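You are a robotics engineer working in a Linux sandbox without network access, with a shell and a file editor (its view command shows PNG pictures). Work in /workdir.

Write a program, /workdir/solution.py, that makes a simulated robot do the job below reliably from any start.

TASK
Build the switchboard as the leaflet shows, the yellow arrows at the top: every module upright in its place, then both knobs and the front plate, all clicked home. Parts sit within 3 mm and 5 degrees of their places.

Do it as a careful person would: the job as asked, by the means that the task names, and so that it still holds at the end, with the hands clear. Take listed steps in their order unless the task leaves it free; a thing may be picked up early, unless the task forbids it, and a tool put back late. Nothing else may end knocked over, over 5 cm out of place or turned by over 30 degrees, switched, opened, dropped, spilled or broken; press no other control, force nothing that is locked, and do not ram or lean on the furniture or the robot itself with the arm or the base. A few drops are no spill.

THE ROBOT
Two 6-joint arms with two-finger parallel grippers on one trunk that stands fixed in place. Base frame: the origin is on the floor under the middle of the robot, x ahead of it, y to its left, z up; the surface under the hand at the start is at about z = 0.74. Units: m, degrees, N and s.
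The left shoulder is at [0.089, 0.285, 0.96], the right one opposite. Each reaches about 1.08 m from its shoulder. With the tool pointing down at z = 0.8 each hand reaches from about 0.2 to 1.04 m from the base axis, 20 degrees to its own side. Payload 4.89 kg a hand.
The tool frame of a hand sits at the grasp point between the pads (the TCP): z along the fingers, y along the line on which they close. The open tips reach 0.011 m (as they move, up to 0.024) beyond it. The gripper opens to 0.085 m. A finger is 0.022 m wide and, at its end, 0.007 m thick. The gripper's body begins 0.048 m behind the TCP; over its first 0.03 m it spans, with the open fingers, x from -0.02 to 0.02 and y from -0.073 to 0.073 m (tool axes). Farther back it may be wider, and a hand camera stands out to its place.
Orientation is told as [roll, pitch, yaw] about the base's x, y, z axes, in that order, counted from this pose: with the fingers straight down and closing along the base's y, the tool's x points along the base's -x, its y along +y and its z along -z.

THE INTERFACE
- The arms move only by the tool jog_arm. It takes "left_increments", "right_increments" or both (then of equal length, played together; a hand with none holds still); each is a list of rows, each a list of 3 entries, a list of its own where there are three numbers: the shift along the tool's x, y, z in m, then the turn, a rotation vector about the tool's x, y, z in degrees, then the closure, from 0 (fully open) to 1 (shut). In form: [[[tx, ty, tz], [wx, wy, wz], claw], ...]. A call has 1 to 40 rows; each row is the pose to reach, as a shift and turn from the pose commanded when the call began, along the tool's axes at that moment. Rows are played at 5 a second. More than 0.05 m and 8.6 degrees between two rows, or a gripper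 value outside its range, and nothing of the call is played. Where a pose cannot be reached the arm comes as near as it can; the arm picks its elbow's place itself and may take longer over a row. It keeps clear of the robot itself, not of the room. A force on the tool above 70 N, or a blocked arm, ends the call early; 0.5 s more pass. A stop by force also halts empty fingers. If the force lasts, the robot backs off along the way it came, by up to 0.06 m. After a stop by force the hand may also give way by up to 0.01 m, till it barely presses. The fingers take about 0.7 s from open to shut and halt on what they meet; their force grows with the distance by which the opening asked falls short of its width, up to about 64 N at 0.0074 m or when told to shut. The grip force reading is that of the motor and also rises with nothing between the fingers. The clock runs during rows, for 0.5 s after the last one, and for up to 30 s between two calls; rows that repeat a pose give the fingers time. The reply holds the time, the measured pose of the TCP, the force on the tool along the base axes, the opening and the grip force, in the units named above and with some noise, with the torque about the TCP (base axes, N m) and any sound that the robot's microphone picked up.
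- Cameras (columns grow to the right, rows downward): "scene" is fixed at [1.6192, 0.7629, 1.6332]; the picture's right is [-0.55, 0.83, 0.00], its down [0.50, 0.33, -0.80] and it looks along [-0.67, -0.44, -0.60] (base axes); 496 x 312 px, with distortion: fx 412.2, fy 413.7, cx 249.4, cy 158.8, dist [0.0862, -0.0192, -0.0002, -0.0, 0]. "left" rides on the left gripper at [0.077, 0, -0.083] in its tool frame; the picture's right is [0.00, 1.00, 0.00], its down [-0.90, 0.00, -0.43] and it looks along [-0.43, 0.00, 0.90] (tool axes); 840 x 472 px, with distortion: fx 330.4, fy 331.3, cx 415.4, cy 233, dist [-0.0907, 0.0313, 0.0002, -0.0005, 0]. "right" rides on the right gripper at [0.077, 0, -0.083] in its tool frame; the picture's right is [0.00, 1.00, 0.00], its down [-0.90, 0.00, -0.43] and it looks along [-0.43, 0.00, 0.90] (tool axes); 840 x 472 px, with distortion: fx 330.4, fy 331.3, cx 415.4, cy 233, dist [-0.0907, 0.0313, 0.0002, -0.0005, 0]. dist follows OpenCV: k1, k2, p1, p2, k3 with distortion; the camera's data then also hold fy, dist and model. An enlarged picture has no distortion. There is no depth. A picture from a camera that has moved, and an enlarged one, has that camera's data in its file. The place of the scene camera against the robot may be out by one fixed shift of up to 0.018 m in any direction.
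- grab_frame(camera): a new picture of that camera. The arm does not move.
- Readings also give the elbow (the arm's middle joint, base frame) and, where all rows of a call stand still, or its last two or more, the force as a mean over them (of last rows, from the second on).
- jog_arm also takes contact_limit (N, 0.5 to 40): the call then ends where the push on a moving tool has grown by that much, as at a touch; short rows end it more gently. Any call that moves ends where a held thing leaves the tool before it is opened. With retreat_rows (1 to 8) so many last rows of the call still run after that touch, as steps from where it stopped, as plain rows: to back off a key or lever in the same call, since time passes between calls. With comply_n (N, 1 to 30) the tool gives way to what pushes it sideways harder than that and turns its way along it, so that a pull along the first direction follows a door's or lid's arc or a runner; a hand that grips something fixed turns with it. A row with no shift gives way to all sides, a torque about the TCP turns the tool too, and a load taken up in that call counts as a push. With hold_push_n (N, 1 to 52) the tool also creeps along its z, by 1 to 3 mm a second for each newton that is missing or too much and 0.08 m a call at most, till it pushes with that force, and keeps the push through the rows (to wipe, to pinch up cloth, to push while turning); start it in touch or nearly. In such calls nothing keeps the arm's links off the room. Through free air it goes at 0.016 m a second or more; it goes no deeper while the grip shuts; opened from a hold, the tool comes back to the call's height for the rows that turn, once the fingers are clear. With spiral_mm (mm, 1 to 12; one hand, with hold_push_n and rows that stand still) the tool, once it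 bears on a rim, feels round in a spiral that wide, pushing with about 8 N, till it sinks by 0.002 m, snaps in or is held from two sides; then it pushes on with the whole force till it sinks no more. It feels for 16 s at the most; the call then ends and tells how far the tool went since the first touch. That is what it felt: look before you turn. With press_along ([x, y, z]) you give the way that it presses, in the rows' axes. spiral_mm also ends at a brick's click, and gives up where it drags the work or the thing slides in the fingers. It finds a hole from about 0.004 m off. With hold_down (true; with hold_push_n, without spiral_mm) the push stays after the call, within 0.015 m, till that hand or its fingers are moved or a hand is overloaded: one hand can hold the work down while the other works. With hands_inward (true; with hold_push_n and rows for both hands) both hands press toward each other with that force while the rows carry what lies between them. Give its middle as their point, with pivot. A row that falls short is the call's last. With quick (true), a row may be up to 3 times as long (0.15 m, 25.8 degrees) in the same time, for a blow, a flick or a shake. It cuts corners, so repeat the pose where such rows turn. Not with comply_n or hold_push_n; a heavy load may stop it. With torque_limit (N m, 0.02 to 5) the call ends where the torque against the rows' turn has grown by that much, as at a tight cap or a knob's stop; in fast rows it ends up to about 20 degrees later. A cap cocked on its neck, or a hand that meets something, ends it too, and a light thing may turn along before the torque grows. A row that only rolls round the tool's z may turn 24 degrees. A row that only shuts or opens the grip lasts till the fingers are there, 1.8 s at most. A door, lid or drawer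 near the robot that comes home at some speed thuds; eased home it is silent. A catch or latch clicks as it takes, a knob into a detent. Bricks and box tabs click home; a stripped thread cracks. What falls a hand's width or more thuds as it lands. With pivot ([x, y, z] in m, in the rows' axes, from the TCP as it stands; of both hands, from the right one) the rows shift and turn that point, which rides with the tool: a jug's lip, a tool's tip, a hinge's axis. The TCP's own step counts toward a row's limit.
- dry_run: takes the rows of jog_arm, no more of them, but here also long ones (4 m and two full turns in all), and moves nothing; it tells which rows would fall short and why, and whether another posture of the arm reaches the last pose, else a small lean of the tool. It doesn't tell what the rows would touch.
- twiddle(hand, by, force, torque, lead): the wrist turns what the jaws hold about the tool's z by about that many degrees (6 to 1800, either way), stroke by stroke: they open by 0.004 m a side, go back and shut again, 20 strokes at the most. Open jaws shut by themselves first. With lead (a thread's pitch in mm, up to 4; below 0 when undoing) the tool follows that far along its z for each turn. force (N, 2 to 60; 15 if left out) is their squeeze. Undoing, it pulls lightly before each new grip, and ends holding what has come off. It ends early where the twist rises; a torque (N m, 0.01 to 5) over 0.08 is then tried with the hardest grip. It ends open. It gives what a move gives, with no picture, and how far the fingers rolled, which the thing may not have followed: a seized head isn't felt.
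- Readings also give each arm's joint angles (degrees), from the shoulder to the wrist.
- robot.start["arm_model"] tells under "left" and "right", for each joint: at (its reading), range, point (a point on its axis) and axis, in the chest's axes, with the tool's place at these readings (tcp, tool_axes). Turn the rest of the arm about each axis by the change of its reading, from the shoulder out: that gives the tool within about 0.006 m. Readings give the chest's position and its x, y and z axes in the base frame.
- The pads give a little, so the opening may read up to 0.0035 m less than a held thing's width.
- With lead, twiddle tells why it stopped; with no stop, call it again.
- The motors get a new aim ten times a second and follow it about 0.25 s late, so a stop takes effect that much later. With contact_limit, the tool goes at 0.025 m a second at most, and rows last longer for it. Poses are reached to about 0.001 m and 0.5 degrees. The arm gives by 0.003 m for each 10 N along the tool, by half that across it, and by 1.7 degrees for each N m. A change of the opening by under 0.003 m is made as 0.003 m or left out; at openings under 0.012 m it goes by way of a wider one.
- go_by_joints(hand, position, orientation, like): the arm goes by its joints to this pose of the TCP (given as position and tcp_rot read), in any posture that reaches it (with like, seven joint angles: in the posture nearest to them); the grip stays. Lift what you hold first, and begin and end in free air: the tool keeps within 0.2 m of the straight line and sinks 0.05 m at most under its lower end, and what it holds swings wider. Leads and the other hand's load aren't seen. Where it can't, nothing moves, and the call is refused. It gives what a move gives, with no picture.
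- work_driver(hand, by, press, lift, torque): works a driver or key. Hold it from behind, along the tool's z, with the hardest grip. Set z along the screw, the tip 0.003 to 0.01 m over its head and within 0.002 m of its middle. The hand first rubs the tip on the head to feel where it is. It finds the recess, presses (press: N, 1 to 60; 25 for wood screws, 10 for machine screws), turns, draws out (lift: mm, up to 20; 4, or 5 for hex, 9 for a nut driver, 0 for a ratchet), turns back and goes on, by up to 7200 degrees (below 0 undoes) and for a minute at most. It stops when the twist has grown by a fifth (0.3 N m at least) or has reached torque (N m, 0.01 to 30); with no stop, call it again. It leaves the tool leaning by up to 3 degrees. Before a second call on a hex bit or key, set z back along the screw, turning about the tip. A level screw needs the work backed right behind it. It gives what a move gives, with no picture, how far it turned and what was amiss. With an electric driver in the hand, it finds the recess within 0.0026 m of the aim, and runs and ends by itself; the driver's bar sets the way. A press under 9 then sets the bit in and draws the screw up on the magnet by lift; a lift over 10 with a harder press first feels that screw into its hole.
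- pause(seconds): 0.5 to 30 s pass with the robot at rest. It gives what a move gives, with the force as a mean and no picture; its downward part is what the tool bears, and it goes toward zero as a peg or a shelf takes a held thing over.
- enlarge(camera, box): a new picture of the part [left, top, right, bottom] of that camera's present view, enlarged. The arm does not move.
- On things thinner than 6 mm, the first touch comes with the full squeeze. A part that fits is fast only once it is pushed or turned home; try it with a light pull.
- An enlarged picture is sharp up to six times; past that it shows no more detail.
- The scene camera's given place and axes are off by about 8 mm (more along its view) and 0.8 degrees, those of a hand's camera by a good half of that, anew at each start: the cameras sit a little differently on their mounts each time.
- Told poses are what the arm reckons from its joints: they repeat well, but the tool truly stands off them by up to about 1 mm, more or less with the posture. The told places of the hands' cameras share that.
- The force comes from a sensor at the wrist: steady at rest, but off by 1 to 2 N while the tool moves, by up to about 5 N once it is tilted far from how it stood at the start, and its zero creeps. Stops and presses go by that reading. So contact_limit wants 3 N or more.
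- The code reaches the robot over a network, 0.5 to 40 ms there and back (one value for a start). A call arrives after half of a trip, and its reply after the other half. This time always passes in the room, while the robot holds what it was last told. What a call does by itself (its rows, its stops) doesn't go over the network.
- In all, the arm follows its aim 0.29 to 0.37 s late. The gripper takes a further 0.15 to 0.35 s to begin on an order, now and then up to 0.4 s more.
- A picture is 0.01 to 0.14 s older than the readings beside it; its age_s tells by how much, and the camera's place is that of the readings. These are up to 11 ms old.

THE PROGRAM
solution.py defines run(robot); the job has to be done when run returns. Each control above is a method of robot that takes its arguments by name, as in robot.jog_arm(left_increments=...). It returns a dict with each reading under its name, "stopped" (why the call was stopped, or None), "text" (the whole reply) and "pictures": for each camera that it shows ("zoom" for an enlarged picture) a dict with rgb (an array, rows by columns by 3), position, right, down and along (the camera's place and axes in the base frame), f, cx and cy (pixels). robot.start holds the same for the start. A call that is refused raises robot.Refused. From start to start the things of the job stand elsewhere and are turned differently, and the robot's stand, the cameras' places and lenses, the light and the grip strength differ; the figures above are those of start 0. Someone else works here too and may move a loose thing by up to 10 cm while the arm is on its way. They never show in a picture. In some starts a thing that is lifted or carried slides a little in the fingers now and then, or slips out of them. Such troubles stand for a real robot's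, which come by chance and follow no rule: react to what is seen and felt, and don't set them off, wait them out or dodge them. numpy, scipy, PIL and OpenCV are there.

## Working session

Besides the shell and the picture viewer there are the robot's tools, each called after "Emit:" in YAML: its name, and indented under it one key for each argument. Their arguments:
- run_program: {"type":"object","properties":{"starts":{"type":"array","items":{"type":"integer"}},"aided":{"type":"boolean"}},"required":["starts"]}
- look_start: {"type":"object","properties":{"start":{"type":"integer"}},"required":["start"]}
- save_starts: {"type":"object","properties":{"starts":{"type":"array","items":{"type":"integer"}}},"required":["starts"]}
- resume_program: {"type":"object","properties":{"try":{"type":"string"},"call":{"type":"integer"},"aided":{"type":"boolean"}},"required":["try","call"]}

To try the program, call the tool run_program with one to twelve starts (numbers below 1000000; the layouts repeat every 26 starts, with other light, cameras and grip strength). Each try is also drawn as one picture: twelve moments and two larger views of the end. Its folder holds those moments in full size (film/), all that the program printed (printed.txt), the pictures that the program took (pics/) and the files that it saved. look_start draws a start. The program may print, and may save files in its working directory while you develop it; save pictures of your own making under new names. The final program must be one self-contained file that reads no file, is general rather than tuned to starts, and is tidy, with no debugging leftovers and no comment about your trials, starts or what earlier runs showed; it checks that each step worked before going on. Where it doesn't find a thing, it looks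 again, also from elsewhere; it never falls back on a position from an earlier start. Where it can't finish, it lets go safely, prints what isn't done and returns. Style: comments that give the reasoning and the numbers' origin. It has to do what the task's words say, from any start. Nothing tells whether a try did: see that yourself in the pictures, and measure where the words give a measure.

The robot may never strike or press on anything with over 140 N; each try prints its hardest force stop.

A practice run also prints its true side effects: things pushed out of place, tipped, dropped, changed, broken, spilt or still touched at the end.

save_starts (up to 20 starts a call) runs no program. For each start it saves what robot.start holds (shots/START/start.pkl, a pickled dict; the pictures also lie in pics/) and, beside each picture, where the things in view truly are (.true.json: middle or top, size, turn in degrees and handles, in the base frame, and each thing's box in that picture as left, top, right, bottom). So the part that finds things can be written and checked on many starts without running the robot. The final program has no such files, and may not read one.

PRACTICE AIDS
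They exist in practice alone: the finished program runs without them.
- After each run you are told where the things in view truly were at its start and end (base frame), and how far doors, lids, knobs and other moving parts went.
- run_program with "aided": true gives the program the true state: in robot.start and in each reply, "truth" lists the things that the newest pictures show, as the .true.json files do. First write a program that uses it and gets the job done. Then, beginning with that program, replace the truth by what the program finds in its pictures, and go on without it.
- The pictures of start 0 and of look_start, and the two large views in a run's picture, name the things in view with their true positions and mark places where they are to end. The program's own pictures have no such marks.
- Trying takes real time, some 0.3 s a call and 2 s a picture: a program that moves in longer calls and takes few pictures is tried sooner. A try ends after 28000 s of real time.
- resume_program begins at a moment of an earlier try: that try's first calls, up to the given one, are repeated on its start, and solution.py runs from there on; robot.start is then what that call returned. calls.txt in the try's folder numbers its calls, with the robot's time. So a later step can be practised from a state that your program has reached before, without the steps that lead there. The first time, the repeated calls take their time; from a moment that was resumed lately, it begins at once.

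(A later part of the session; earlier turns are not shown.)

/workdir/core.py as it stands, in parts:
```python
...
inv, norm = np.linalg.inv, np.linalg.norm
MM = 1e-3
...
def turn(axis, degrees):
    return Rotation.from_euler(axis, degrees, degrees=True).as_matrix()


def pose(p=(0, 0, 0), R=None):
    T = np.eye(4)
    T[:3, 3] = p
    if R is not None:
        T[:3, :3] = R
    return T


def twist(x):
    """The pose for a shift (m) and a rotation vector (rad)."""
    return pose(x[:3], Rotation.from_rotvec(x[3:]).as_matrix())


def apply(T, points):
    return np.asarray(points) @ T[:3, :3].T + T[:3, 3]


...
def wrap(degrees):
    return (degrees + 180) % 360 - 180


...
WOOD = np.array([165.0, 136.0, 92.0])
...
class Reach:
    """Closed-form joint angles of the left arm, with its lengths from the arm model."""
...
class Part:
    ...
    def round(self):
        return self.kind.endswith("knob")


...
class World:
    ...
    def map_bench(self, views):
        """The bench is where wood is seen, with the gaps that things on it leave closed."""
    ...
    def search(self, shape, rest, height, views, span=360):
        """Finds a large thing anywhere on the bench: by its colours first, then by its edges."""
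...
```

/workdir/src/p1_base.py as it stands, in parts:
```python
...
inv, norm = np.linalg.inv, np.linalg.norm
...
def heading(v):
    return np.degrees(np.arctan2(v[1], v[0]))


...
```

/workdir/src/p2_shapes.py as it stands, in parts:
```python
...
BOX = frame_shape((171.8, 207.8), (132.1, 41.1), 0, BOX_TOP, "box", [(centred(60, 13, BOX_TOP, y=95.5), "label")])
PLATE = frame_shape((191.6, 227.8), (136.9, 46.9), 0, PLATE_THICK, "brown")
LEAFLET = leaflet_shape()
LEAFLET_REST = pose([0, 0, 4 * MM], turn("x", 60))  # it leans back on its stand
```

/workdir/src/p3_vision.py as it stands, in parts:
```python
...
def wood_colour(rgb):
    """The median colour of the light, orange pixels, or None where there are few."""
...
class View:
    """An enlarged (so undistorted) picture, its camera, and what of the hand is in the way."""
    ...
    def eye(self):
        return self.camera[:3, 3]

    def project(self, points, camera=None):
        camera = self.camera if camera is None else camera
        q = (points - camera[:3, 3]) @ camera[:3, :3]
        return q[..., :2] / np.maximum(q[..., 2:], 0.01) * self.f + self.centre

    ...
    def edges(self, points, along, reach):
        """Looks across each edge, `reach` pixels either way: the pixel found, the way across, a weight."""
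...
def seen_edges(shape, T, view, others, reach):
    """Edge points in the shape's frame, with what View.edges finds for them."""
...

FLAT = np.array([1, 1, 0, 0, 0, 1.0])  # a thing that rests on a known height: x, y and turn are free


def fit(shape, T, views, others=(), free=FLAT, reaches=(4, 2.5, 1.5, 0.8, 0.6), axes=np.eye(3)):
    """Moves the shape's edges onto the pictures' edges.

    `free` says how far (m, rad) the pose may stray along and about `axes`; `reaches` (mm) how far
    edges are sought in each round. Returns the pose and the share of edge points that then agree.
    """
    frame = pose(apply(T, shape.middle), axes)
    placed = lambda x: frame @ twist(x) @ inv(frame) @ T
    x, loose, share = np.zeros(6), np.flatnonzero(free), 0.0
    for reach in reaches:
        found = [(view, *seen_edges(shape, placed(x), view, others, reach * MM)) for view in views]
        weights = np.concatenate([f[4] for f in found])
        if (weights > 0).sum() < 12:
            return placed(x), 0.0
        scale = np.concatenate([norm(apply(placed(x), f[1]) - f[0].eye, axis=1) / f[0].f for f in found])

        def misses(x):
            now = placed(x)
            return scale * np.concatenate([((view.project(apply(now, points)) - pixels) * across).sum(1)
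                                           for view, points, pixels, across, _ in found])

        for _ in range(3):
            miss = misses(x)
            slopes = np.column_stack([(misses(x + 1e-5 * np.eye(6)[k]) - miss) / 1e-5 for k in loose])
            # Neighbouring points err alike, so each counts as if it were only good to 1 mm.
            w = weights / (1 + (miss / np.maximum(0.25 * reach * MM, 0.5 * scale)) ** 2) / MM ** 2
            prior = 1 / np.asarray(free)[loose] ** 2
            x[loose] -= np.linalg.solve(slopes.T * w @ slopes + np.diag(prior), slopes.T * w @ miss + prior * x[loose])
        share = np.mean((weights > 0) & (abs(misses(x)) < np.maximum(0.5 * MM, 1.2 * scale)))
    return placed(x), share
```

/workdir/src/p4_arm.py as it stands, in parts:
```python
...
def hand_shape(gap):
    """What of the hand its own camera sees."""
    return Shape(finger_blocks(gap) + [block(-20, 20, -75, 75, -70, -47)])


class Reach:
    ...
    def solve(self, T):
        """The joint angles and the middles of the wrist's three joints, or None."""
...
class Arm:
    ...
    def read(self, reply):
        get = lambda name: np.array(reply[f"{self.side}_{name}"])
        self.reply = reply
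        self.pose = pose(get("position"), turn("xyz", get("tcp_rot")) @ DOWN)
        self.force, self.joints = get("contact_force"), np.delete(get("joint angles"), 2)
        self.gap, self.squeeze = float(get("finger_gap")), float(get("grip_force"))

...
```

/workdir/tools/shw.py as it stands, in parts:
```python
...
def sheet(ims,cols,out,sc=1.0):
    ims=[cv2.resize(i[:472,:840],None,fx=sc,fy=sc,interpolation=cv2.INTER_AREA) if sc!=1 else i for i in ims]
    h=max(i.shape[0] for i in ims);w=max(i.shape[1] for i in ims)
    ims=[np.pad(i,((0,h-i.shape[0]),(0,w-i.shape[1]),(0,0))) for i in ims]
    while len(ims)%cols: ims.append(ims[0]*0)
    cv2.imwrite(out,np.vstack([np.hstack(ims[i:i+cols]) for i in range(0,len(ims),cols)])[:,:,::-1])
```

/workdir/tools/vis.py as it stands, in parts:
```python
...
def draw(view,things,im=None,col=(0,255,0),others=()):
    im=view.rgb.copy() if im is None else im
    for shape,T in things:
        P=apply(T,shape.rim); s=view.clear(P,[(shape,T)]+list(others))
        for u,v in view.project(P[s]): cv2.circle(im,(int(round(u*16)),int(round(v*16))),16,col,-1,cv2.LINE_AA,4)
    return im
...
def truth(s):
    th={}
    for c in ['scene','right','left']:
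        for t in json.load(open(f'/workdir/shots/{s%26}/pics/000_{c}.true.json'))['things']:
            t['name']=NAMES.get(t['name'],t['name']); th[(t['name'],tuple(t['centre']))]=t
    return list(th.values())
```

```bash
cd /workdir; cat src/p5_world.py; cat tools/build.sh tools/dev.py tools/vis.py tools/shw.py tools/e4.py
```

```text
# ---------------------------------------------------------------- what is where

X, Y, Z = np.eye(3)
CELL = 4 * MM
GRID = np.stack(np.meshgrid(np.arange(0.1, 1.45, CELL), np.arange(-0.45, 0.85, CELL), indexing="ij"), -1)
# Rooms that the hand keeps out of: the plate with its battens, the leaflet with its stand.
PLATE_ROOM = Shape([block(-96, 96, -114, 114, -30, PLATE_THICK)])
LEAFLET_ROOM = Shape([(oblong(-212, 212, -3, 190, -4), oblong(-212, 212, 150, 190, 266), None)])


def round_kernel(radius):
    return cv2.getStructuringElement(cv2.MORPH_ELLIPSE, (2 * max(1, int(radius)) + 1,) * 2)


def spin_about(T, point, degrees, axis=UP):
    return pose(point, Rotation.from_rotvec(np.radians(degrees) * axis).as_matrix()) @ pose(-point) @ T


class Part:
    def __init__(self, kind, T):
        self.kind, self.shape, self.T = kind, SHAPES[kind], T
        self.quality = 0.0

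    @property
    def middle(self):
        return apply(self.T, self.shape.middle)

    @property
    def upright(self):
        return self.T[2, 2] > 0.97

    @property
    def round(self):
        return self.kind.endswith("knob")


RESTS = {(kind, side): shape.resting(down) for kind, shape in SHAPES.items()
         for side, down in {"foot": -Z, "side": X, "end": Y, "face": Z + 0.3 * Y}.items()}


def rested(kind, side, yaw, place):
    """The pose of a part that lies on that side, with its middle over `place` (which has the ground's height)."""
    R, height = RESTS[kind, side]
    return pose(place + height * UP, turn("z", yaw) @ R) @ pose(-SHAPES[kind].middle)


def judge(part, view, others, reaches=(4, 2.5, 1.5, 0.8)):
    """Fits a resting part to the picture. Returns the evidence for it, and notes its quality."""
    part.T, share = fit(part.shape, part.T, [view], others, FLAT * [1, 1, 1, 1, 1, not (part.round and part.upright)],
                        reaches)
    evidence, area = likeness(part.shape, part.T, view, others)
    part.quality = min(evidence / max(area, 150) / 1.5, share / 0.65)  # 1 and more is a sure match
    return evidence + 2.0 * area * (share - 0.65)


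def face_right(part, view, others):
    """Of the turns that leave a module's outline the same, keeps the one that its marks bear out."""
    step = 180 if part.shape.high[0] < 15 * MM else 90
    turns = [part.T @ pose(R=turn("z", a)) for a in range(0, 360, step)]
    part.T = max(turns, key=lambda T: likeness(part.shape, T, view, others)[0])


def recognise(view, places, others, kinds, sides):
    """The part and pose that best explain the picture, with its middle over one of the places."""
    start, tries = places.mean(0), []
    for kind in kinds:
        for side in sides:
            span = 1 if kind.endswith("knob") and side in ("foot", "face") else 180 if side in ("foot", "face") else 360
            found = []
            for yaw in range(0, span, 15):
                T = rested(kind, side, yaw, start)
                evidence, _ = likeness(SHAPES[kind], T, view, shifts=places - start, count=260)
                found.append((evidence.max(), kind, shifted(T, places[evidence.argmax()] - start)))
            found.sort(key=lambda t: -t[0])
            tries += found[:3]
    tries.sort(key=lambda t: -t[0])
    best, best_evidence = None, 0
    for evidence, kind, T in tries[:10]:
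        if evidence > 0.45 * tries[0][0] > 0:
            part = Part(kind, T)
            judge(part, view, others, (5, 4, 2.5))
            if not part.round:
                face_right(part, view, others)
            evidence = judge(part, view, others, (2, 1.2, 0.8))
            if evidence > best_evidence:
                best, best_evidence = part, evidence
    return best


class World:
    def __init__(self):
        self.bench = 0.74  # the task's figure, until the fingers have felt it
        self.top = np.zeros(GRID.shape[:2], bool)  # the cells of GRID that are bench
        self.box = self.plate = self.leaflet = None
        self.loose, self.fitted = [], []  # a fitted part's pose is in the box's frame

    def fixed_things(self):
        things = [(shape, T) for shape, T in [(PLATE_ROOM, self.plate), (LEAFLET_ROOM, self.leaflet)] if T is not None]
        if self.box is not None:
            things += [(BOX, self.box)] + [(part.shape, self.box @ part.T) for part in self.fitted]
        return things

    def things(self, without=None):
        return self.fixed_things() + [(part.shape, part.T) for part in self.loose if part is not without]

    def on_bench(self, points, top=None):
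        cells = np.round((points[..., :2] - GRID[0, 0]) / CELL).astype(int)
        cells = np.clip(cells, 0, np.array(GRID.shape[:2]) - 1)
        return (self.top if top is None else top)[cells[..., 0], cells[..., 1]]

    def map_bench(self, views):
        """The bench is where wood is seen, with the gaps that things on it leave closed."""
        points = np.dstack([GRID, np.full(GRID.shape[:2], self.bench)])
        wood = np.zeros(GRID.shape[:2], np.uint8)
        for view in views:
            uv = view.project(points).astype(np.float32)
            bare = ((view.woodiness > 0.25) & ~view.outline(view.hand, 4)).astype(np.uint8)
            wood |= cv2.remap(bare, uv[..., 0], uv[..., 1], cv2.INTER_NEAREST)
        wood = cv2.morphologyEx(wood, cv2.MORPH_OPEN, round_kernel(2))
        _, labels, stats, _ = cv2.connectedComponentsWithStats(cv2.dilate(wood, round_kernel(3)))
        wood &= labels == 1 + np.argmax(stats[1:, cv2.CC_STAT_AREA])
        wood = cv2.morphologyEx(np.pad(wood, 40), cv2.MORPH_CLOSE, round_kernel(0.14 / CELL))[40:-40, 40:-40]
        self.top = cv2.erode(wood, round_kernel(2)) > 0

    def search(self, shape, rest, height, views, span=360):
        """Finds a large thing anywhere on the bench: by its colours first, then by its edges."""
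        near = cv2.dilate(self.top.astype(np.uint8), round_kernel(0.04 / CELL)) > 0
        places = GRID[::4, ::4][near[::4, ::4]]
        places = np.column_stack([places, np.zeros(len(places))])
        tries = []
        for yaw in range(0, span, 10):
            T = pose([0, 0, self.bench + height], turn("z", yaw)) @ rest
            evidence = np.zeros(len(places))
            for view in views:
                below = view.on_plane(view.size / 2, self.bench) * [1, 1, 0]
                close = view.framed(places + apply(T, shape.middle), -100)
                if close.any():
                    evidence[close] += likeness(shape, shifted(T, below), view, shifts=places[close] - below,
                                                count=300)[0]
            tries.append((evidence.max(), shifted(T, places[evidence.argmax()])))
        tries.sort(key=lambda t: -t[0])
        found = []
        for _, T in tries[:6]:
            T, share = fit(shape, T, views, reaches=(16, 12, 8, 5, 3))
            found.append((sum(likeness(shape, T, view)[0] for view in views), share, T))
        evidence, share, T = max(found, key=lambda t: t[0])
        return T if evidence > 0 and share > 0.25 else None

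    def blobs(self, view, things):
        """Patches on the bench that are not wood and not one of the things; largest first, as places."""
        pixels = np.dstack(np.meshgrid(*map(np.arange, view.size)))
        ground = view.on_plane(pixels, self.bench + 15 * MM)
        per_mm = view.f * MM / norm(view.on_plane(view.size / 2, self.bench) - view.eye)
        strange = (view.woodiness < 0.01) & self.on_bench(ground) & ~view.outline(things + view.hand, int(2.5 * per_mm))
        strange = cv2.morphologyEx(strange.astype(np.uint8), cv2.MORPH_OPEN, round_kernel(2.5 * per_mm))
        strange = cv2.morphologyEx(strange, cv2.MORPH_CLOSE, round_kernel(3 * per_mm))
        count, labels = cv2.connectedComponents(strange)
        found = []
        for k in range(1, count):
            cells = np.unique(np.round(ground[labels == k][::3, :2] / CELL), axis=0)
            if 15 <= len(cells) < 1500:  # the smallest part covers 28 cells
                found.append(np.column_stack([cells * CELL, np.full(len(cells), self.bench)]))
        return sorted(found, key=len, reverse=True)

    def in_plain_view(self, part, view, others):
        points = apply(part.T, part.shape.skin[part.shape.order[:60]])
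        return view.framed(points, 3).all() and view.clear(points, others).mean() > 0.75

    def observe(self, view, kinds):
        """Brings the list of loose parts up to date with a picture."""
        for part in list(self.loose):
            others = self.things(without=part)
            if self.in_plain_view(part, view, others):
                judge(part, view, others, (3, 2, 1.2, 0.8, 0.6))
                if part.quality < 0.75:
                    self.loose.remove(part)
        tried = []
        while True:
            fresh = [b for b in self.blobs(view, self.things())
                     if not any(len(b) == len(t) and norm(b.mean(0) - t.mean(0)) < CELL for t in tried)]
            if not fresh or len(tried) > 25:
                return
            found = []
            for places in fresh:
                tried.append(places)
                others = self.things()
                part = recognise(view, places, others, kinds, ("foot", "side"))
                if part is None or part.quality < 1:
                    part = recognise(view, places, others, kinds, ("foot", "side", "end", "face"))
                if (part and part.quality > 0.75 and self.in_plain_view(part, view, others)
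                        and all(shape.depth(apply(inv(T), part.middle[None]))[0] > 6 * MM for shape, T in others)):
                    self.loose.append(part)
                    found.append(part)
            if not found:
                return
#!/bin/bash
cd /workdir; cat src/p*.py > core.py
if [ -n "$1" ]; then cat core.py "$@" > solution.py; else cp core.py solution.py; fi


import pickle
CAMERA = pose([0.077, 0, -0.083], np.array([[0, 1, 0], [-0.9028, 0, -0.43], [-0.43, 0, 0.9028]]).T)
def look_pose(target,d,yaw,pitch=0,ang=10):
    R=hand_axes(yaw,pitch)
    v=np.array([-np.sin(np.radians(ang)),0,np.cos(np.radians(ang))])
    return pose(np.array(target)-R@(CAMERA[:3,3]+d*v),R)
def show(A,tag=''):
    r=A.reply;n=A.side
    print(tag,r['time_s'],r[n+'_position'],r[n+'_tcp_rot'],'F',r[n+'_contact_force'],'gap',A.gap,A.squeeze,[l for l in r['text'].split('\n') if not l.startswith(('left','right','chest','time'))])
def goto(A,T,opening=None):
    if A.reach.margin(T)<0:
        print('unreachable',T[:3,3].round(3)); return False
    P=A.line(A.aim,T,spin=A.spin_between(A.aim,T))
    if any(A.reach.margin(x)<-8 or A.reach.solve(x) is None for x in P):
        print('bad path',T[:3,3].round(3)); return False
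    s=A.play(P+[T]*2,opening)
    e=norm(A.pose[:3,3]-T[:3,3])
    if s or e>0.0015: print('ERR',s,e,A.joints,A.reach.solve(T)[0].round(1))
    return True
import sys; sys.path.insert(0,'/workdir'); sys.path.insert(0,'/workdir/tools')
from core import *
import pickle,json,glob
from shw import sheet
def draw(view,things,im=None,col=(0,255,0),others=()):
    im=view.rgb.copy() if im is None else im
    for shape,T in things:
        P=apply(T,shape.rim); s=view.clear(P,[(shape,T)]+list(others))
        for u,v in view.project(P[s]): cv2.circle(im,(int(round(u*16)),int(round(v*16))),16,col,-1,cv2.LINE_AA,4)
    return im
def rest_pose(shape,R,x,y,z=0.74):
    T=pose([0,0,0],R); c=apply(T,shape.middle); T[:3,3]=[x-c[0],y-c[1],z-apply(T,shape.corners)[:,2].min()]; return T
NAMES={'phone charger insert':'charger','light dimmer':'dimmer','white fan knob':'white knob','black dimmer knob':'black knob'}
def undist(pic):
    p=dict(pic); K=np.array([[p['f'],0,p['cx']],[0,p['fy'],p['cy']],[0,0,1]]);K2=K.copy();K2[1,1]=p['f']
    p['rgb']=cv2.undistort(p['rgb'],K,np.array(p['dist']),None,K2); return p
def truth(s):
    th={}
    for c in ['scene','right','left']:
        for t in json.load(open(f'/workdir/shots/{s%26}/pics/000_{c}.true.json'))['things']:
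            t['name']=NAMES.get(t['name'],t['name']); th[(t['name'],tuple(t['centre']))]=t
    return list(th.values())
import pickle,cv2,numpy as np,sys
def sheet(ims,cols,out,sc=1.0):
    ims=[cv2.resize(i[:472,:840],None,fx=sc,fy=sc,interpolation=cv2.INTER_AREA) if sc!=1 else i for i in ims]
    h=max(i.shape[0] for i in ims);w=max(i.shape[1] for i in ims)
    ims=[np.pad(i,((0,h-i.shape[0]),(0,w-i.shape[1]),(0,0))) for i in ims]
    while len(ims)%cols: ims.append(ims[0]*0)
    cv2.imwrite(out,np.vstack([np.hstack(ims[i:i+cols]) for i in range(0,len(ims),cols)])[:,:,::-1])
def run(robot):
    L=Arm(robot,'left'); Rr=Arm(robot,'right')
    Rr.move(pose([*Rr.aim[:2,3],1.13],DOWN),rest=0); Rr.move(pose([0.33,-0.48,1.15],DOWN))
    L.move(pose([*L.aim[:2,3],1.12],DOWN),rest=0)
    D=[]
    for x,y,z,pitch,yaw in [(0.50,0.38,1.12,10,0),(0.70,0.40,1.12,0,0),(0.80,0.40,1.10,-25,0),(0.78,0.12,1.10,-28,0),(0.70,0.08,1.12,0,0),(0.50,0.06,1.12,10,0)]:
        if goto(L,pose([x,y,z],hand_axes(yaw,pitch))):
            D.append(dict(pic=robot.enlarge(camera='left',box=[160,0,670,288])['pictures']['zoom'],T=L.pose,gap=L.gap))
    pickle.dump(D,open('S.pkl','wb'))
```

```bash
cd /workdir; ls runs; ls runs/009_start5; cat > tools/t1.py <<'EOF'
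from vis import *
import time
s=int(sys.argv[1])
D=pickle.load(open(f'/workdir/runs/009_start{s}/S.pkl','rb'))
wood=np.median([w for w in [wood_colour(d['pic']['rgb']) for d in D] if w is not None],0)
V=[View(d['pic'],np.eye(4),wood,[(hand_shape(d['gap']),d['T'])]) for d in D]
W=World()
t=time.time(); W.map_bench(V); print('map',time.time()-t)
t=time.time(); W.box=W.search(BOX,np.eye(4),0,V); print('box',time.time()-t, None if W.box is None else (W.box[:3,3],heading(W.box[:3,0])))
t=time.time(); W.plate=W.search(PLATE,np.eye(4),0.023,V,180); print('plate',time.time()-t, None if W.plate is None else (W.plate[:3,3],heading(W.plate[:3,0])))
t=time.time(); W.leaflet=W.search(LEAFLET,LEAFLET_REST,0,V); print('leaf',time.time()-t, None if W.leaflet is None else (W.leaflet[:3,3],heading(W.leaflet[:3,0])))
ims=[draw(v,[(sh,T) for sh,T in [(BOX,W.box),(PLATE,W.plate),(LEAFLET,W.leaflet)] if T is not None]) for v in V]
sheet(ims,2,'/workdir/view/a.png')
cv2.imwrite('/workdir/view/b.png',W.top.astype(np.uint8)[::-1,::-1]*255)
for t in truth(s):
    if 'box' in t['name']: print(t)
EOF
tools/build.sh; cd tools; python t1.py 5
```

```text
002_start1
004_start3
005_start3
006_start3
007_start3
008_start3
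009_start1
009_start13
009_start22
009_start5
S.pkl
calls.txt
film
film.png
pics
printed.txt
solution.py
map 0.04761242866516113
box 5.592692136764526 (array([0.82532418, 0.31776785, 0.74      ]), np.float64(-136.60891418042232))
plate 3.3055503368377686 None
leaf 5.360630512237549 (array([1.01772955, 0.22160079, 0.744     ]), np.float64(-137.94755965608542))
{'name': 'switchboard box', 'centre': [0.819, 0.32, 0.763], 'size': [0.172, 0.208, 0.046], 'yaw': -136.0, 'tilt': 0, 'foot_top_z': [0.74, 0.786], 'box': [185, 259, 351, 395]}
```

View /workdir/view/a.png

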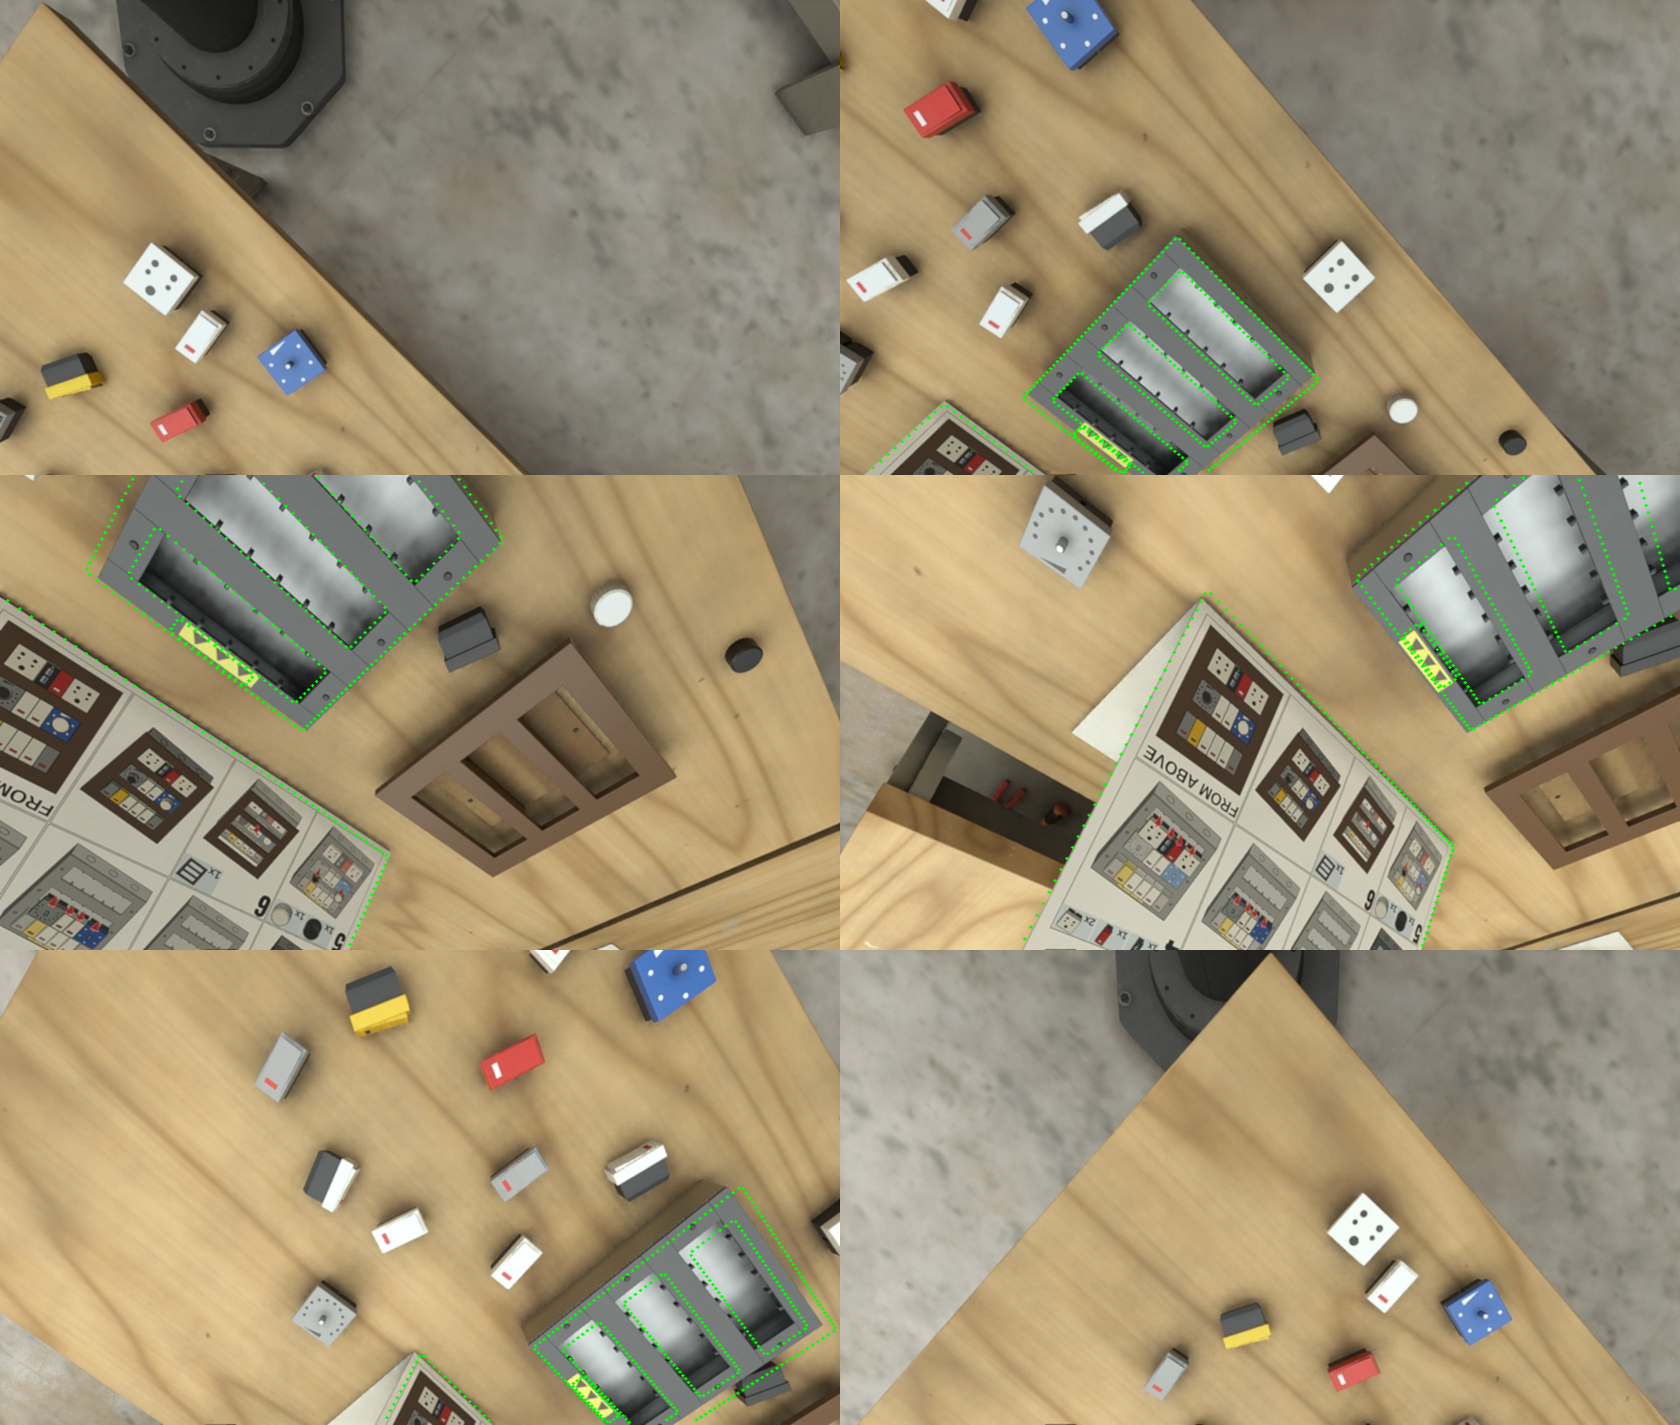

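View /workdir/view/b.png

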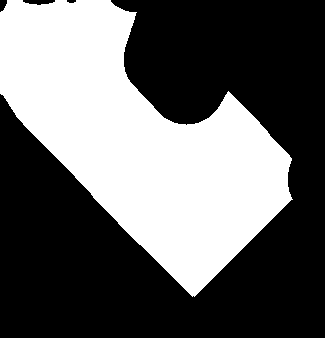

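```bash
cd /workdir; cat tools/cal1.py; cat tools/e3.py; cat runs/009_start5/calls.txt | cut -c1-200 | head -30
```

```text
import sys; sys.path.insert(0,'tools')
from geo import *
from shw import sheet
D=pickle.load(open('data/D3.pkl','rb'))
V=[View(d['pic']) for d in D[:14]]
def model(d,full):
    L=[rectl(-d[0],d[0],-d[1],d[1],0,20)]
    if full: L+=[rectl(-d[2],d[2],c*d[4]-d[3],c*d[4]+d[3],0,12) for c in(-1,0,1)]+[rectl(-d[5],d[5],d[6],d[7],0.0002,6)]
    return cat(L)
x=np.r_[np.zeros(6),0.805,0.212,0.786,179,0.086,0.104,0.068,0.021,0.062,0.03,0.088,0.101,0,0]
def run(Ls,full,views,free):
    global x
    for L in Ls:
        M=twist(x[:6]);B=pose(Rz(x[9]),x[6:9]);P,Dd=model(x[10:18],full);obs=[]
        for v in views:
            v.T=v.told@M; q,n,w=v.edges(app(B,P),Dd@B[:3,:3].T,int(L*v.f/567)); obs.append((q,n,w))
        def res(y):
            z=x.copy(); z[free]=y
            M=twist(z[:6]);B=pose(Rz(z[9]),z[6:9]);P=app(B,model(z[10:18],full)[0])
            return np.concatenate([((v.proj(P,v.told@M)+z[18:20]-q)*n).sum(1)[w>0]*w[w>0]*567/v.f for v,(q,n,w) in zip(views,obs)])
        r=least_squares(res,x[free],loss='cauchy',f_scale=L/6,x_scale='jac'); x[free]=r.x
        print(L,len(r.fun),np.median(abs(r.fun)).round(2),(x[:3]*1e3).round(2),np.degrees(x[3:6]).round(2),x[6:10].round(4),(x[10:18]*1e3).round(2),x[18:].round(2))
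run([25,15,8,4],False,V[:10],list(range(10)))
run([12,8,4,3],True,V,list(range(10))+list(range(12,18)))
run([3,3],True,V,list(range(18)))
np.save('data/cal3.npy',x)
B=pose(Rz(x[9]),x[6:9])
ims=[grid(V[i].rect(B,.19,.22,.00025),.19,.22,.00025) for i in (0,2)]
sheet(ims,2,'view/a.png')
def run(robot):
    L=Arm(robot,'left'); Rr=Arm(robot,'right')
    print(L.reach.solve(L.pose)[0].round(1),L.joints,vars(L.reach))
    Rr.move(pose([0.35,-0.45,1.15],DOWN))
    D=[]
    def shot(tag,t,d,yaw,pitch=0,w=245,ang=10):
        if not goto(L,look_pose(t,d,yaw,pitch,ang)): return
        row=233+331*np.tan(np.radians(ang-25.46)); h=w*472/840
        top=max(0,row-h)
        z=robot.enlarge(camera='left',box=[int(415-w),int(top),int(415+w),int(top+2*h)])['pictures']['zoom']
        D.append(dict(tag=tag,pic=z,T=L.pose))
    for tag,t,yaw in [('fan',[0.605,0.294,0.765],51),('light',[0.579,0.16,0.76],-28),('power',[0.477,0.222,0.76],-33),('bell',[0.407,0.047,0.751],41),('five',[0.546,-0.032,0.76],11),('dim',[0.756,0.039,0.765],-25),('usb',[0.849,0.052,0.751],-18)]:
        vs=[(0,5),(0,-35),(-90,-35)]
        if tag=='usb': vs=[(0,-5),(0,-50),(-90,-35)]
        for dy,pitch in vs:
            shot(tag,t,.22 if pitch<-10 else .2,yaw+dy,pitch,100)
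    goto(L,pose([0.8,0.2,0.95],DOWN))
    for tag,t in [('wk',[0.959,0.225,0.75]),('bk',[0.994,0.337,0.75])]:
        shot(tag,t,.2,0,-20,70); shot(tag,t,.2,-40,-45,70)
    P=[1.13,0.1,0.77]
    for yaw,pitch,d in [(0,-30,.33),(-40,-35,.33),(-60,-45,.33),(0,-55,.33),(25,-40,.33)]:
        shot('plate',P,d,yaw,pitch,200)
    goto(L,pose([0.8,0.3,1.0],DOWN))
    Lf=[0.84,-0.15,0.87]
    for yaw,pitch,d in [(-90,-45,.48),(-60,-35,.48),(-110,-25,.48)]:
        shot('leaf',Lf,d,yaw,pitch)
    # the other hand from the side
    goto(L,pose([0.5,0.25,1.05],hand_axes(-90)))
    Rr.move(pose([0.5,-0.12,1.0],hand_axes(90)))
    for yaw,g in [(90,OPEN),(90,0.055),(90,0.045),(90,0.0),(0,0.045)]:
        Rr.move(pose([0.5,-0.12,1.0],hand_axes(yaw)),g,rest=5)
        shot('hand',[0.5,-0.12,1.05],.42,-90,-65,245)
        D[-1].update(RT=Rr.pose,gap=Rr.gap)
    Rr.move(pose([0.35,-0.45,1.15],DOWN))
    # tip reach
    goto(L,pose([0.5,0.25,1.0],hand_axes(-90)))
    goto(L,pose([0.35,0.32,0.9],hand_axes(90)))
    for g in (0.085,0.07,0.055,0.045,0.03,0.015,0):
        L.move(pose([0.35,0.32,0.74+tip_reach(g)+0.008],hand_axes(90)),g,rest=5)
        s=L.move(shifted(L.aim,[0,0,-0.015]),step=0.002,contact_limit=4)
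        print(g,round(tip_reach(g),4),end=' '); show(L)
        L.move(shifted(L.aim,[0,0,0.02]))
    pickle.dump(D,open('D.pkl','wb'))
1 1.5 s jog_arm
2 4.7 s jog_arm
3 5.6 s jog_arm
4 7.6 s jog_arm
5 7.6 s enlarge
6 9.9 s jog_arm
7 9.9 s enlarge
8 11.8 s jog_arm
9 11.8 s enlarge
10 14.5 s jog_arm
11 14.5 s enlarge
12 16.4 s jog_arm
13 16.4 s enlarge
14 18.7 s jog_arm
15 18.7 s enlarge
```

```bash
cd /workdir; python - <<'EOF'
import pickle
s=pickle.load(open('shots/5/start.pkl','rb'))
print(s.keys()); print(s['text'][:3000])
EOF
```

```text
dict_keys(['stopped', 'text', 'time_s', 'left_position', 'left_tcp_rot', 'left_contact_force', 'left_wrist_torque', 'left_finger_gap', 'left_grip_force', 'left_joint angles', 'left_elbow', 'right_position', 'right_tcp_rot', 'right_contact_force', 'right_wrist_torque', 'right_finger_gap', 'right_grip_force', 'right_joint angles', 'right_elbow', 'chest position', 'chest axes', 'pictures', 'arm_model'])
time_s: 0.0
left_position: [0.5145, 0.5612, 1.0866]
left_tcp_rot: [0.0, 0.0, 0.0]
left_contact_force: [0.0, 0.0, 0.0]
left_wrist_torque: [0.0, 0.0, 0.0]
left_finger_gap: 0.0851
left_grip_force: 0.1
left_joint angles: [-33.6, -4.3, 0.0, 102.4, 98.1, 90.0, -33.6]
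left_elbow: [0.038, 0.3971, 1.3839]
right_position: [0.5571, -0.0643, 1.0926]
right_tcp_rot: [0.1, 0.0, 0.0]
right_contact_force: [0.0, 0.0, 0.0]
right_wrist_torque: [0.0, 0.0, 0.0]
right_finger_gap: 0.0851
right_grip_force: 0.0
right_joint angles: [22.9, 14.4, 0.0, 81.0, 95.4, 89.9, 22.9]
right_elbow: [0.155, -0.3721, 1.372]
chest position: [0.0, 0.0, 0.9601]
chest axes: [[1.0, 0.0, 0.0], [0.0, 1.0, 0.0], [0.0, 0.0, 1.0]]
```

```bash
cd /workdir; python - <<'EOF'
import pickle,sys
sys.path.insert(0,'.')
from core import *
s=pickle.load(open('shots/5/start.pkl','rb'))
r=Reach(s); print(vars(r))
EOF
cat >> src/p3_vision.py <<'EOF'


def calibrate(views, box, top_felt):
    """Finds the camera's error on its mount from pictures of the box taken from all round.

    Returns that error and the box's pose, and corrects the views. Pictures tell the box's
    height poorly, so it is held fast once it has been felt.
    """
    mount = inv(views[0].told) @ views[0].camera
    x = np.concatenate([mount[:3, 3], Rotation.from_matrix(mount[:3, :3]).as_rotvec(), np.zeros(4)])
    spread = np.array([5 * MM] * 3 + [0.01] * 3 + [1, 1, 0.02 * MM if top_felt else 2 * MM, 1])
    placed = lambda x: box @ pose(x[6:9], turn("z", np.degrees(x[9])))
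    for reach in (2, 1.2, 0.8) if top_felt else (12, 9, 6, 4, 2.5, 1.5):
        found = [(view, *seen_edges(BOX, placed(x), view, (), reach * MM)) for view in views]

        def misses(x):
            rows = [((view.project(apply(placed(x), points), view.told @ twist(x[:6])) - pixels) * across).sum(1) * weight
                    for view, points, pixels, across, weight in found]
            return np.concatenate(rows + [x / spread])

        x = least_squares(misses, x, loss="cauchy", f_scale=0.5 * reach, x_scale=np.minimum(spread, 0.01), max_nfev=12).x
        for view in views:
            view.camera = view.told @ twist(x[:6])
    return twist(x[:6]), placed(x)
EOF
tools/build.sh
cat > tools/t2.py <<'EOF'
from vis import *
import time
D=pickle.load(open('/workdir/data/D3.pkl','rb'))
print(D[0].keys())
for idx in [range(10),range(0,10,2),range(1,10,2)]:
    V=[View(D[i]['pic'],np.eye(4),WOOD) for i in idx]
    t=time.time()
    M,B=calibrate(V,pose([0.808,0.215,0.74],turn('z',178)),False)
    print(time.time()-t,(M[:3,3]*1e3).round(2),Rotation.from_matrix(M[:3,:3]).as_rotvec(degrees=True).round(2),B[:3,3].round(4),heading(B[:3,0]))
    B[2,3]=0.7405
    M,B=calibrate(V,B,True)
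    print(time.time()-t,(M[:3,3]*1e3).round(2),Rotation.from_matrix(M[:3,:3]).as_rotvec(degrees=True).round(2),B[:3,3].round(4),heading(B[:3,0]))
    for v in V:
        T,s=fit(BOX,B,[v],reaches=(2,1,.6)); print('  ',((T[:3,3]-B[:3,3])*1e3).round(2),round(wrap(heading(T[:3,0])-heading(B[:3,0])),2),round(s,2),v.eye.round(2),round(v.f))
EOF
cd tools; python t2.py
```

```text
{'base': array([0.06  , 0.42  , 0.9601]), 'upper': np.float64(0.4249733723643203), 'fore': np.float64(0.39196959077017596), 'side': np.float64(-0.13397703999999996), 'wrist': np.float64(0.10002536), 'hand': np.float64(0.2420361)}
dict_keys(['tag', 'pic', 'p', 'R'])
0.20992183685302734 [ 0. -0. -0.] [0. 0. 0.] [0.808 0.215 0.74 ] 178.0
0.28287625312805176 [ 0. -0. -0.] [0. 0. 0.] [0.808  0.215  0.7405] 178.00000000000009
   [ 1.45 -0.06  0.  ] -0.47 0.15 [0.76 0.21 1.05] 530
   [0.92 0.11 0.  ] 0.07 0.13 [0.65 0.21 1.01] 530
   [ 1.08 -0.2   0.  ] 0.82 0.23 [0.78 0.11 1.03] 530
   [0.11 0.17 0.  ] -0.38 0.15 [0.78 0.34 1.02] 530
   [-1.63  0.14  0.  ] 0.4 0.27 [0.77 0.26 0.99] 530
   [ 0.39 -0.55  0.  ] 0.83 0.11 [0.79 0.35 0.99] 530
   [-0.13 -0.32  0.  ] 0.52 0.16 [0.81 0.26 1.02] 530
   [-0.97  0.01  0.  ] 1.04 0.6 [0.77 0.19 1.  ] 530
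   [0.91 0.39 0.  ] 0.62 0.59 [0.79 0.1  1.  ] 530
   [-0.75  0.26  0.  ] -0.44 0.18 [0.81 0.19 1.03] 530
0.10799407958984375 [ 0. -0. -0.] [0. 0. 0.] [0.808 0.215 0.74 ] 177.99999999999997
0.14498686790466309 [ 0. -0. -0.] [0. 0. 0.] [0.808  0.215  0.7405] 177.99999999999997
   [ 1.45 -0.06  0.  ] -0.47 0.15 [0.76 0.21 1.05] 530
   [ 1.08 -0.2   0.  ] 0.82 0.23 [0.78 0.11 1.03] 530
   [-1.63  0.14  0.  ] 0.4 0.27 [0.77 0.26 0.99] 530
   [-0.13 -0.32 -0.  ] 0.52 0.16 [0.81 0.26 1.02] 530
   [0.91 0.39 0.  ] 0.62 0.59 [0.79 0.1  1.  ] 530
0.11132645606994629 [-0. -0. -0.] [ 0. -0.  0.] [0.808 0.215 0.74 ] 178.00000000000006
0.1495664119720459 [-0. -0. -0.] [ 0. -0. -0.] [0.808  0.215  0.7405] 178.0000000000003
   [0.92 0.11 0.  ] 0.07 0.13 [0.65 0.21 1.01] 530
   [0.11 0.17 0.  ] -0.38 0.15 [0.78 0.34 1.02] 530
   [ 0.39 -0.55  0.  ] 0.83 0.11 [0.79 0.35 0.99] 530
   [-0.97  0.01  0.  ] 1.04 0.6 [0.77 0.19 1.  ] 530
   [-0.75  0.26  0.  ] -0.44 0.18 [0.81 0.19 1.03] 530
```

```bash
cd /workdir; python - <<'EOF'
s=open('src/p3_vision.py').read()
i=s.index('FLAT = np.array')
s=s[:i]+'''FLAT = np.array([1, 1, 0, 0, 0, 1.0])  # a thing that rests on a known height: x, y and turn are free
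MOUNT_PLAY = np.array([5 * MM] * 3 + [0.01] * 3)  # the task's figure for how a hand's camera sits


def fit(shape, T, views, others=(), free=FLAT, reaches=(4, 2.5, 1.5, 0.8, 0.6), axes=np.eye(3), mount=np.zeros(6)):
    """Moves the shape's edges onto the pictures' edges.

    `free` says how far (m, rad) the pose may stray along and about `axes`, `mount` the same for the
    camera on the hand (the views are then corrected), `reaches` (mm) how far edges are sought in
    each round. Returns the pose and the share of edge points that then agree.
    """
    frame, cameras = pose(apply(T, shape.middle), axes), [view.camera for view in views]
    local, spread = inv(frame) @ T, np.concatenate([free, mount])
    placed = lambda x: frame @ twist(x[:6]) @ local
    x, loose, share = np.zeros(12), np.flatnonzero(spread), 0.0
    for reach in reaches:
        found = [seen_edges(shape, placed(x), view, others, reach * MM) for view in views]
        weights = np.concatenate([f[3] for f in found])
        if (weights > 0).sum() < 12:
            return placed(x), 0.0
        scale = np.concatenate([norm(apply(placed(x), f[0]) - view.eye, axis=1) / view.f for f, view in zip(found, views)])

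        def misses(x):
            now, error = placed(x), twist(x[6:])
            return scale * np.concatenate([((view.project(apply(now, points), camera @ error) - pixels) * across).sum(1)
                                           for view, camera, (points, pixels, across, _) in zip(views, cameras, found)])

        for _ in range(3):
            miss = misses(x)
            slopes = np.column_stack([(misses(x + 1e-5 * np.eye(12)[k]) - miss) / 1e-5 for k in loose])
            # Neighbouring points err alike, so each counts as if it were only good to 1 mm.
            w = weights / (1 + (miss / np.maximum(0.25 * reach * MM, 0.5 * scale)) ** 2) / MM ** 2
            prior = 1 / spread[loose] ** 2
            x[loose] -= np.linalg.solve(slopes.T * w @ slopes + np.diag(prior), slopes.T * w @ miss + prior * x[loose])
        share = np.mean((weights > 0) & (abs(misses(x)) < np.maximum(0.5 * MM, 1.2 * scale)))
        for view, camera in zip(views, cameras):
            view.camera = camera @ twist(x[6:])
    return placed(x), share
'''
open('src/p3_vision.py','w').write(s)
EOF
tools/build.sh
cat > tools/t2.py <<'EOF'
from vis import *
import time
D=pickle.load(open('/workdir/data/D3.pkl','rb'))
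for idx in [range(10),range(0,10,2),range(1,10,2)]:
    V=[View(D[i]['pic'],np.eye(4),WOOD) for i in idx]
    t=time.time()
    B,s=fit(BOX,pose([0.808,0.215,0.74],turn('z',178)),V,free=FLAT+[0,0,2*MM,0,0,0],reaches=(12,9,6,4,2.5,1.5,1),mount=MOUNT_PLAY); M=inv(V[0].told)@V[0].camera
    print(time.time()-t,s,(M[:3,3]*1e3).round(2),Rotation.from_matrix(M[:3,:3]).as_rotvec(degrees=True).round(2),B[:3,3].round(4),heading(B[:3,0]))
    B[2,3]=0.7405
    B,s=fit(BOX,B,V,reaches=(2,1.2,.8),mount=MOUNT_PLAY); M=inv(V[0].told)@V[0].camera
    print(time.time()-t,s,(M[:3,3]*1e3).round(2),Rotation.from_matrix(M[:3,:3]).as_rotvec(degrees=True).round(2),B[:3,3].round(4),heading(B[:3,0]))
    for v in V:
        T,s=fit(BOX,B,[v],reaches=(2,1,.6)); print('  ',((T[:3,3]-B[:3,3])*1e3).round(2),round(wrap(heading(T[:3,0])-heading(B[:3,0])),2),round(s,2),v.eye.round(2),round(v.f))
EOF
cd tools; python t2.py
```

```text
0.21729207038879395 0.9048697621744054 [ 2.22 -2.38 -2.1 ] [0.44 0.16 0.12] [0.8059 0.2124 0.7396] 178.6554831069162
0.2830822467803955 0.8969130557915604 [ 1.72 -2.27 -2.99] [0.36 0.29 0.04] [0.8059 0.2125 0.7405] 178.79238645512388
   [ 0.39 -0.21  0.  ] 0.03 0.96 [0.76 0.21 1.05] 530
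   [-0.39 -0.09  0.  ] -0.03 0.97 [0.65 0.21 1.01] 530
   [-0.52  0.13  0.  ] 0.03 0.99 [0.78 0.12 1.03] 530
   [0.26 0.49 0.  ] 0.02 0.97 [0.78 0.34 1.02] 530
   [ 0.03 -0.24  0.  ] -0.01 0.96 [0.77 0.26 0.99] 530
   [-0.03  0.44  0.  ] -0.01 0.94 [0.79 0.35 0.99] 530
   [ 0.05 -0.23  0.  ] 0.02 0.98 [0.81 0.27 1.03] 530
   [0.07 0.02 0.  ] -0.02 0.98 [0.77 0.19 1.  ] 530
   [-0.03 -0.3   0.  ] -0.0 0.95 [0.78 0.1  1.  ] 530
   [-0.05  0.2   0.  ] -0.01 0.96 [0.81 0.19 1.03] 530
0.11096000671386719 0.9445701357466063 [ 1.35 -1.5  -3.56] [ 0.42  0.43 -0.22] [0.8058 0.2122 0.7414] 179.10484388238592
0.14357972145080566 0.9225113122171946 [ 1.59 -1.98 -2.75] [ 0.43  0.34 -0.1 ] [0.8059 0.2123 0.7405] 178.94846002858932
   [ 0.39 -0.07  0.  ] 0.03 0.95 [0.76 0.21 1.05] 530
   [-0.49  0.26  0.  ] 0.04 0.99 [0.78 0.12 1.03] 530
   [-0.04 -0.12  0.  ] -0.01 0.98 [0.77 0.26 0.99] 530
   [-0.03  0.    0.  ] 0.0 0.99 [0.81 0.27 1.03] 530
   [ 0.05 -0.05  0.  ] -0.01 0.95 [0.78 0.1  1.  ] 530
0.10805654525756836 0.9642857142857143 [ 2.14 -2.46 -2.02] [ 0.44  0.23 -0.  ] [0.8059 0.2124 0.7393] 178.78306339040105
0.14042997360229492 0.937641723356009 [ 2.18 -1.67 -2.98] [0.46 0.13 0.28] [0.8059 0.2127 0.7405] 178.4835140328711
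   [-0.33 -0.26  0.  ] -0.01 0.97 [0.65 0.21 1.01] 530
   [0.34 0.27 0.  ] 0.02 0.97 [0.78 0.34 1.02] 530
   [0.04 0.08 0.  ] -0.0 0.94 [0.79 0.35 0.99] 530
   [ 0.08 -0.04  0.  ] 0.0 0.97 [0.77 0.19 1.  ] 530
   [-0.15  0.02  0.  ] 0.03 0.96 [0.81 0.19 1.03] 530
```

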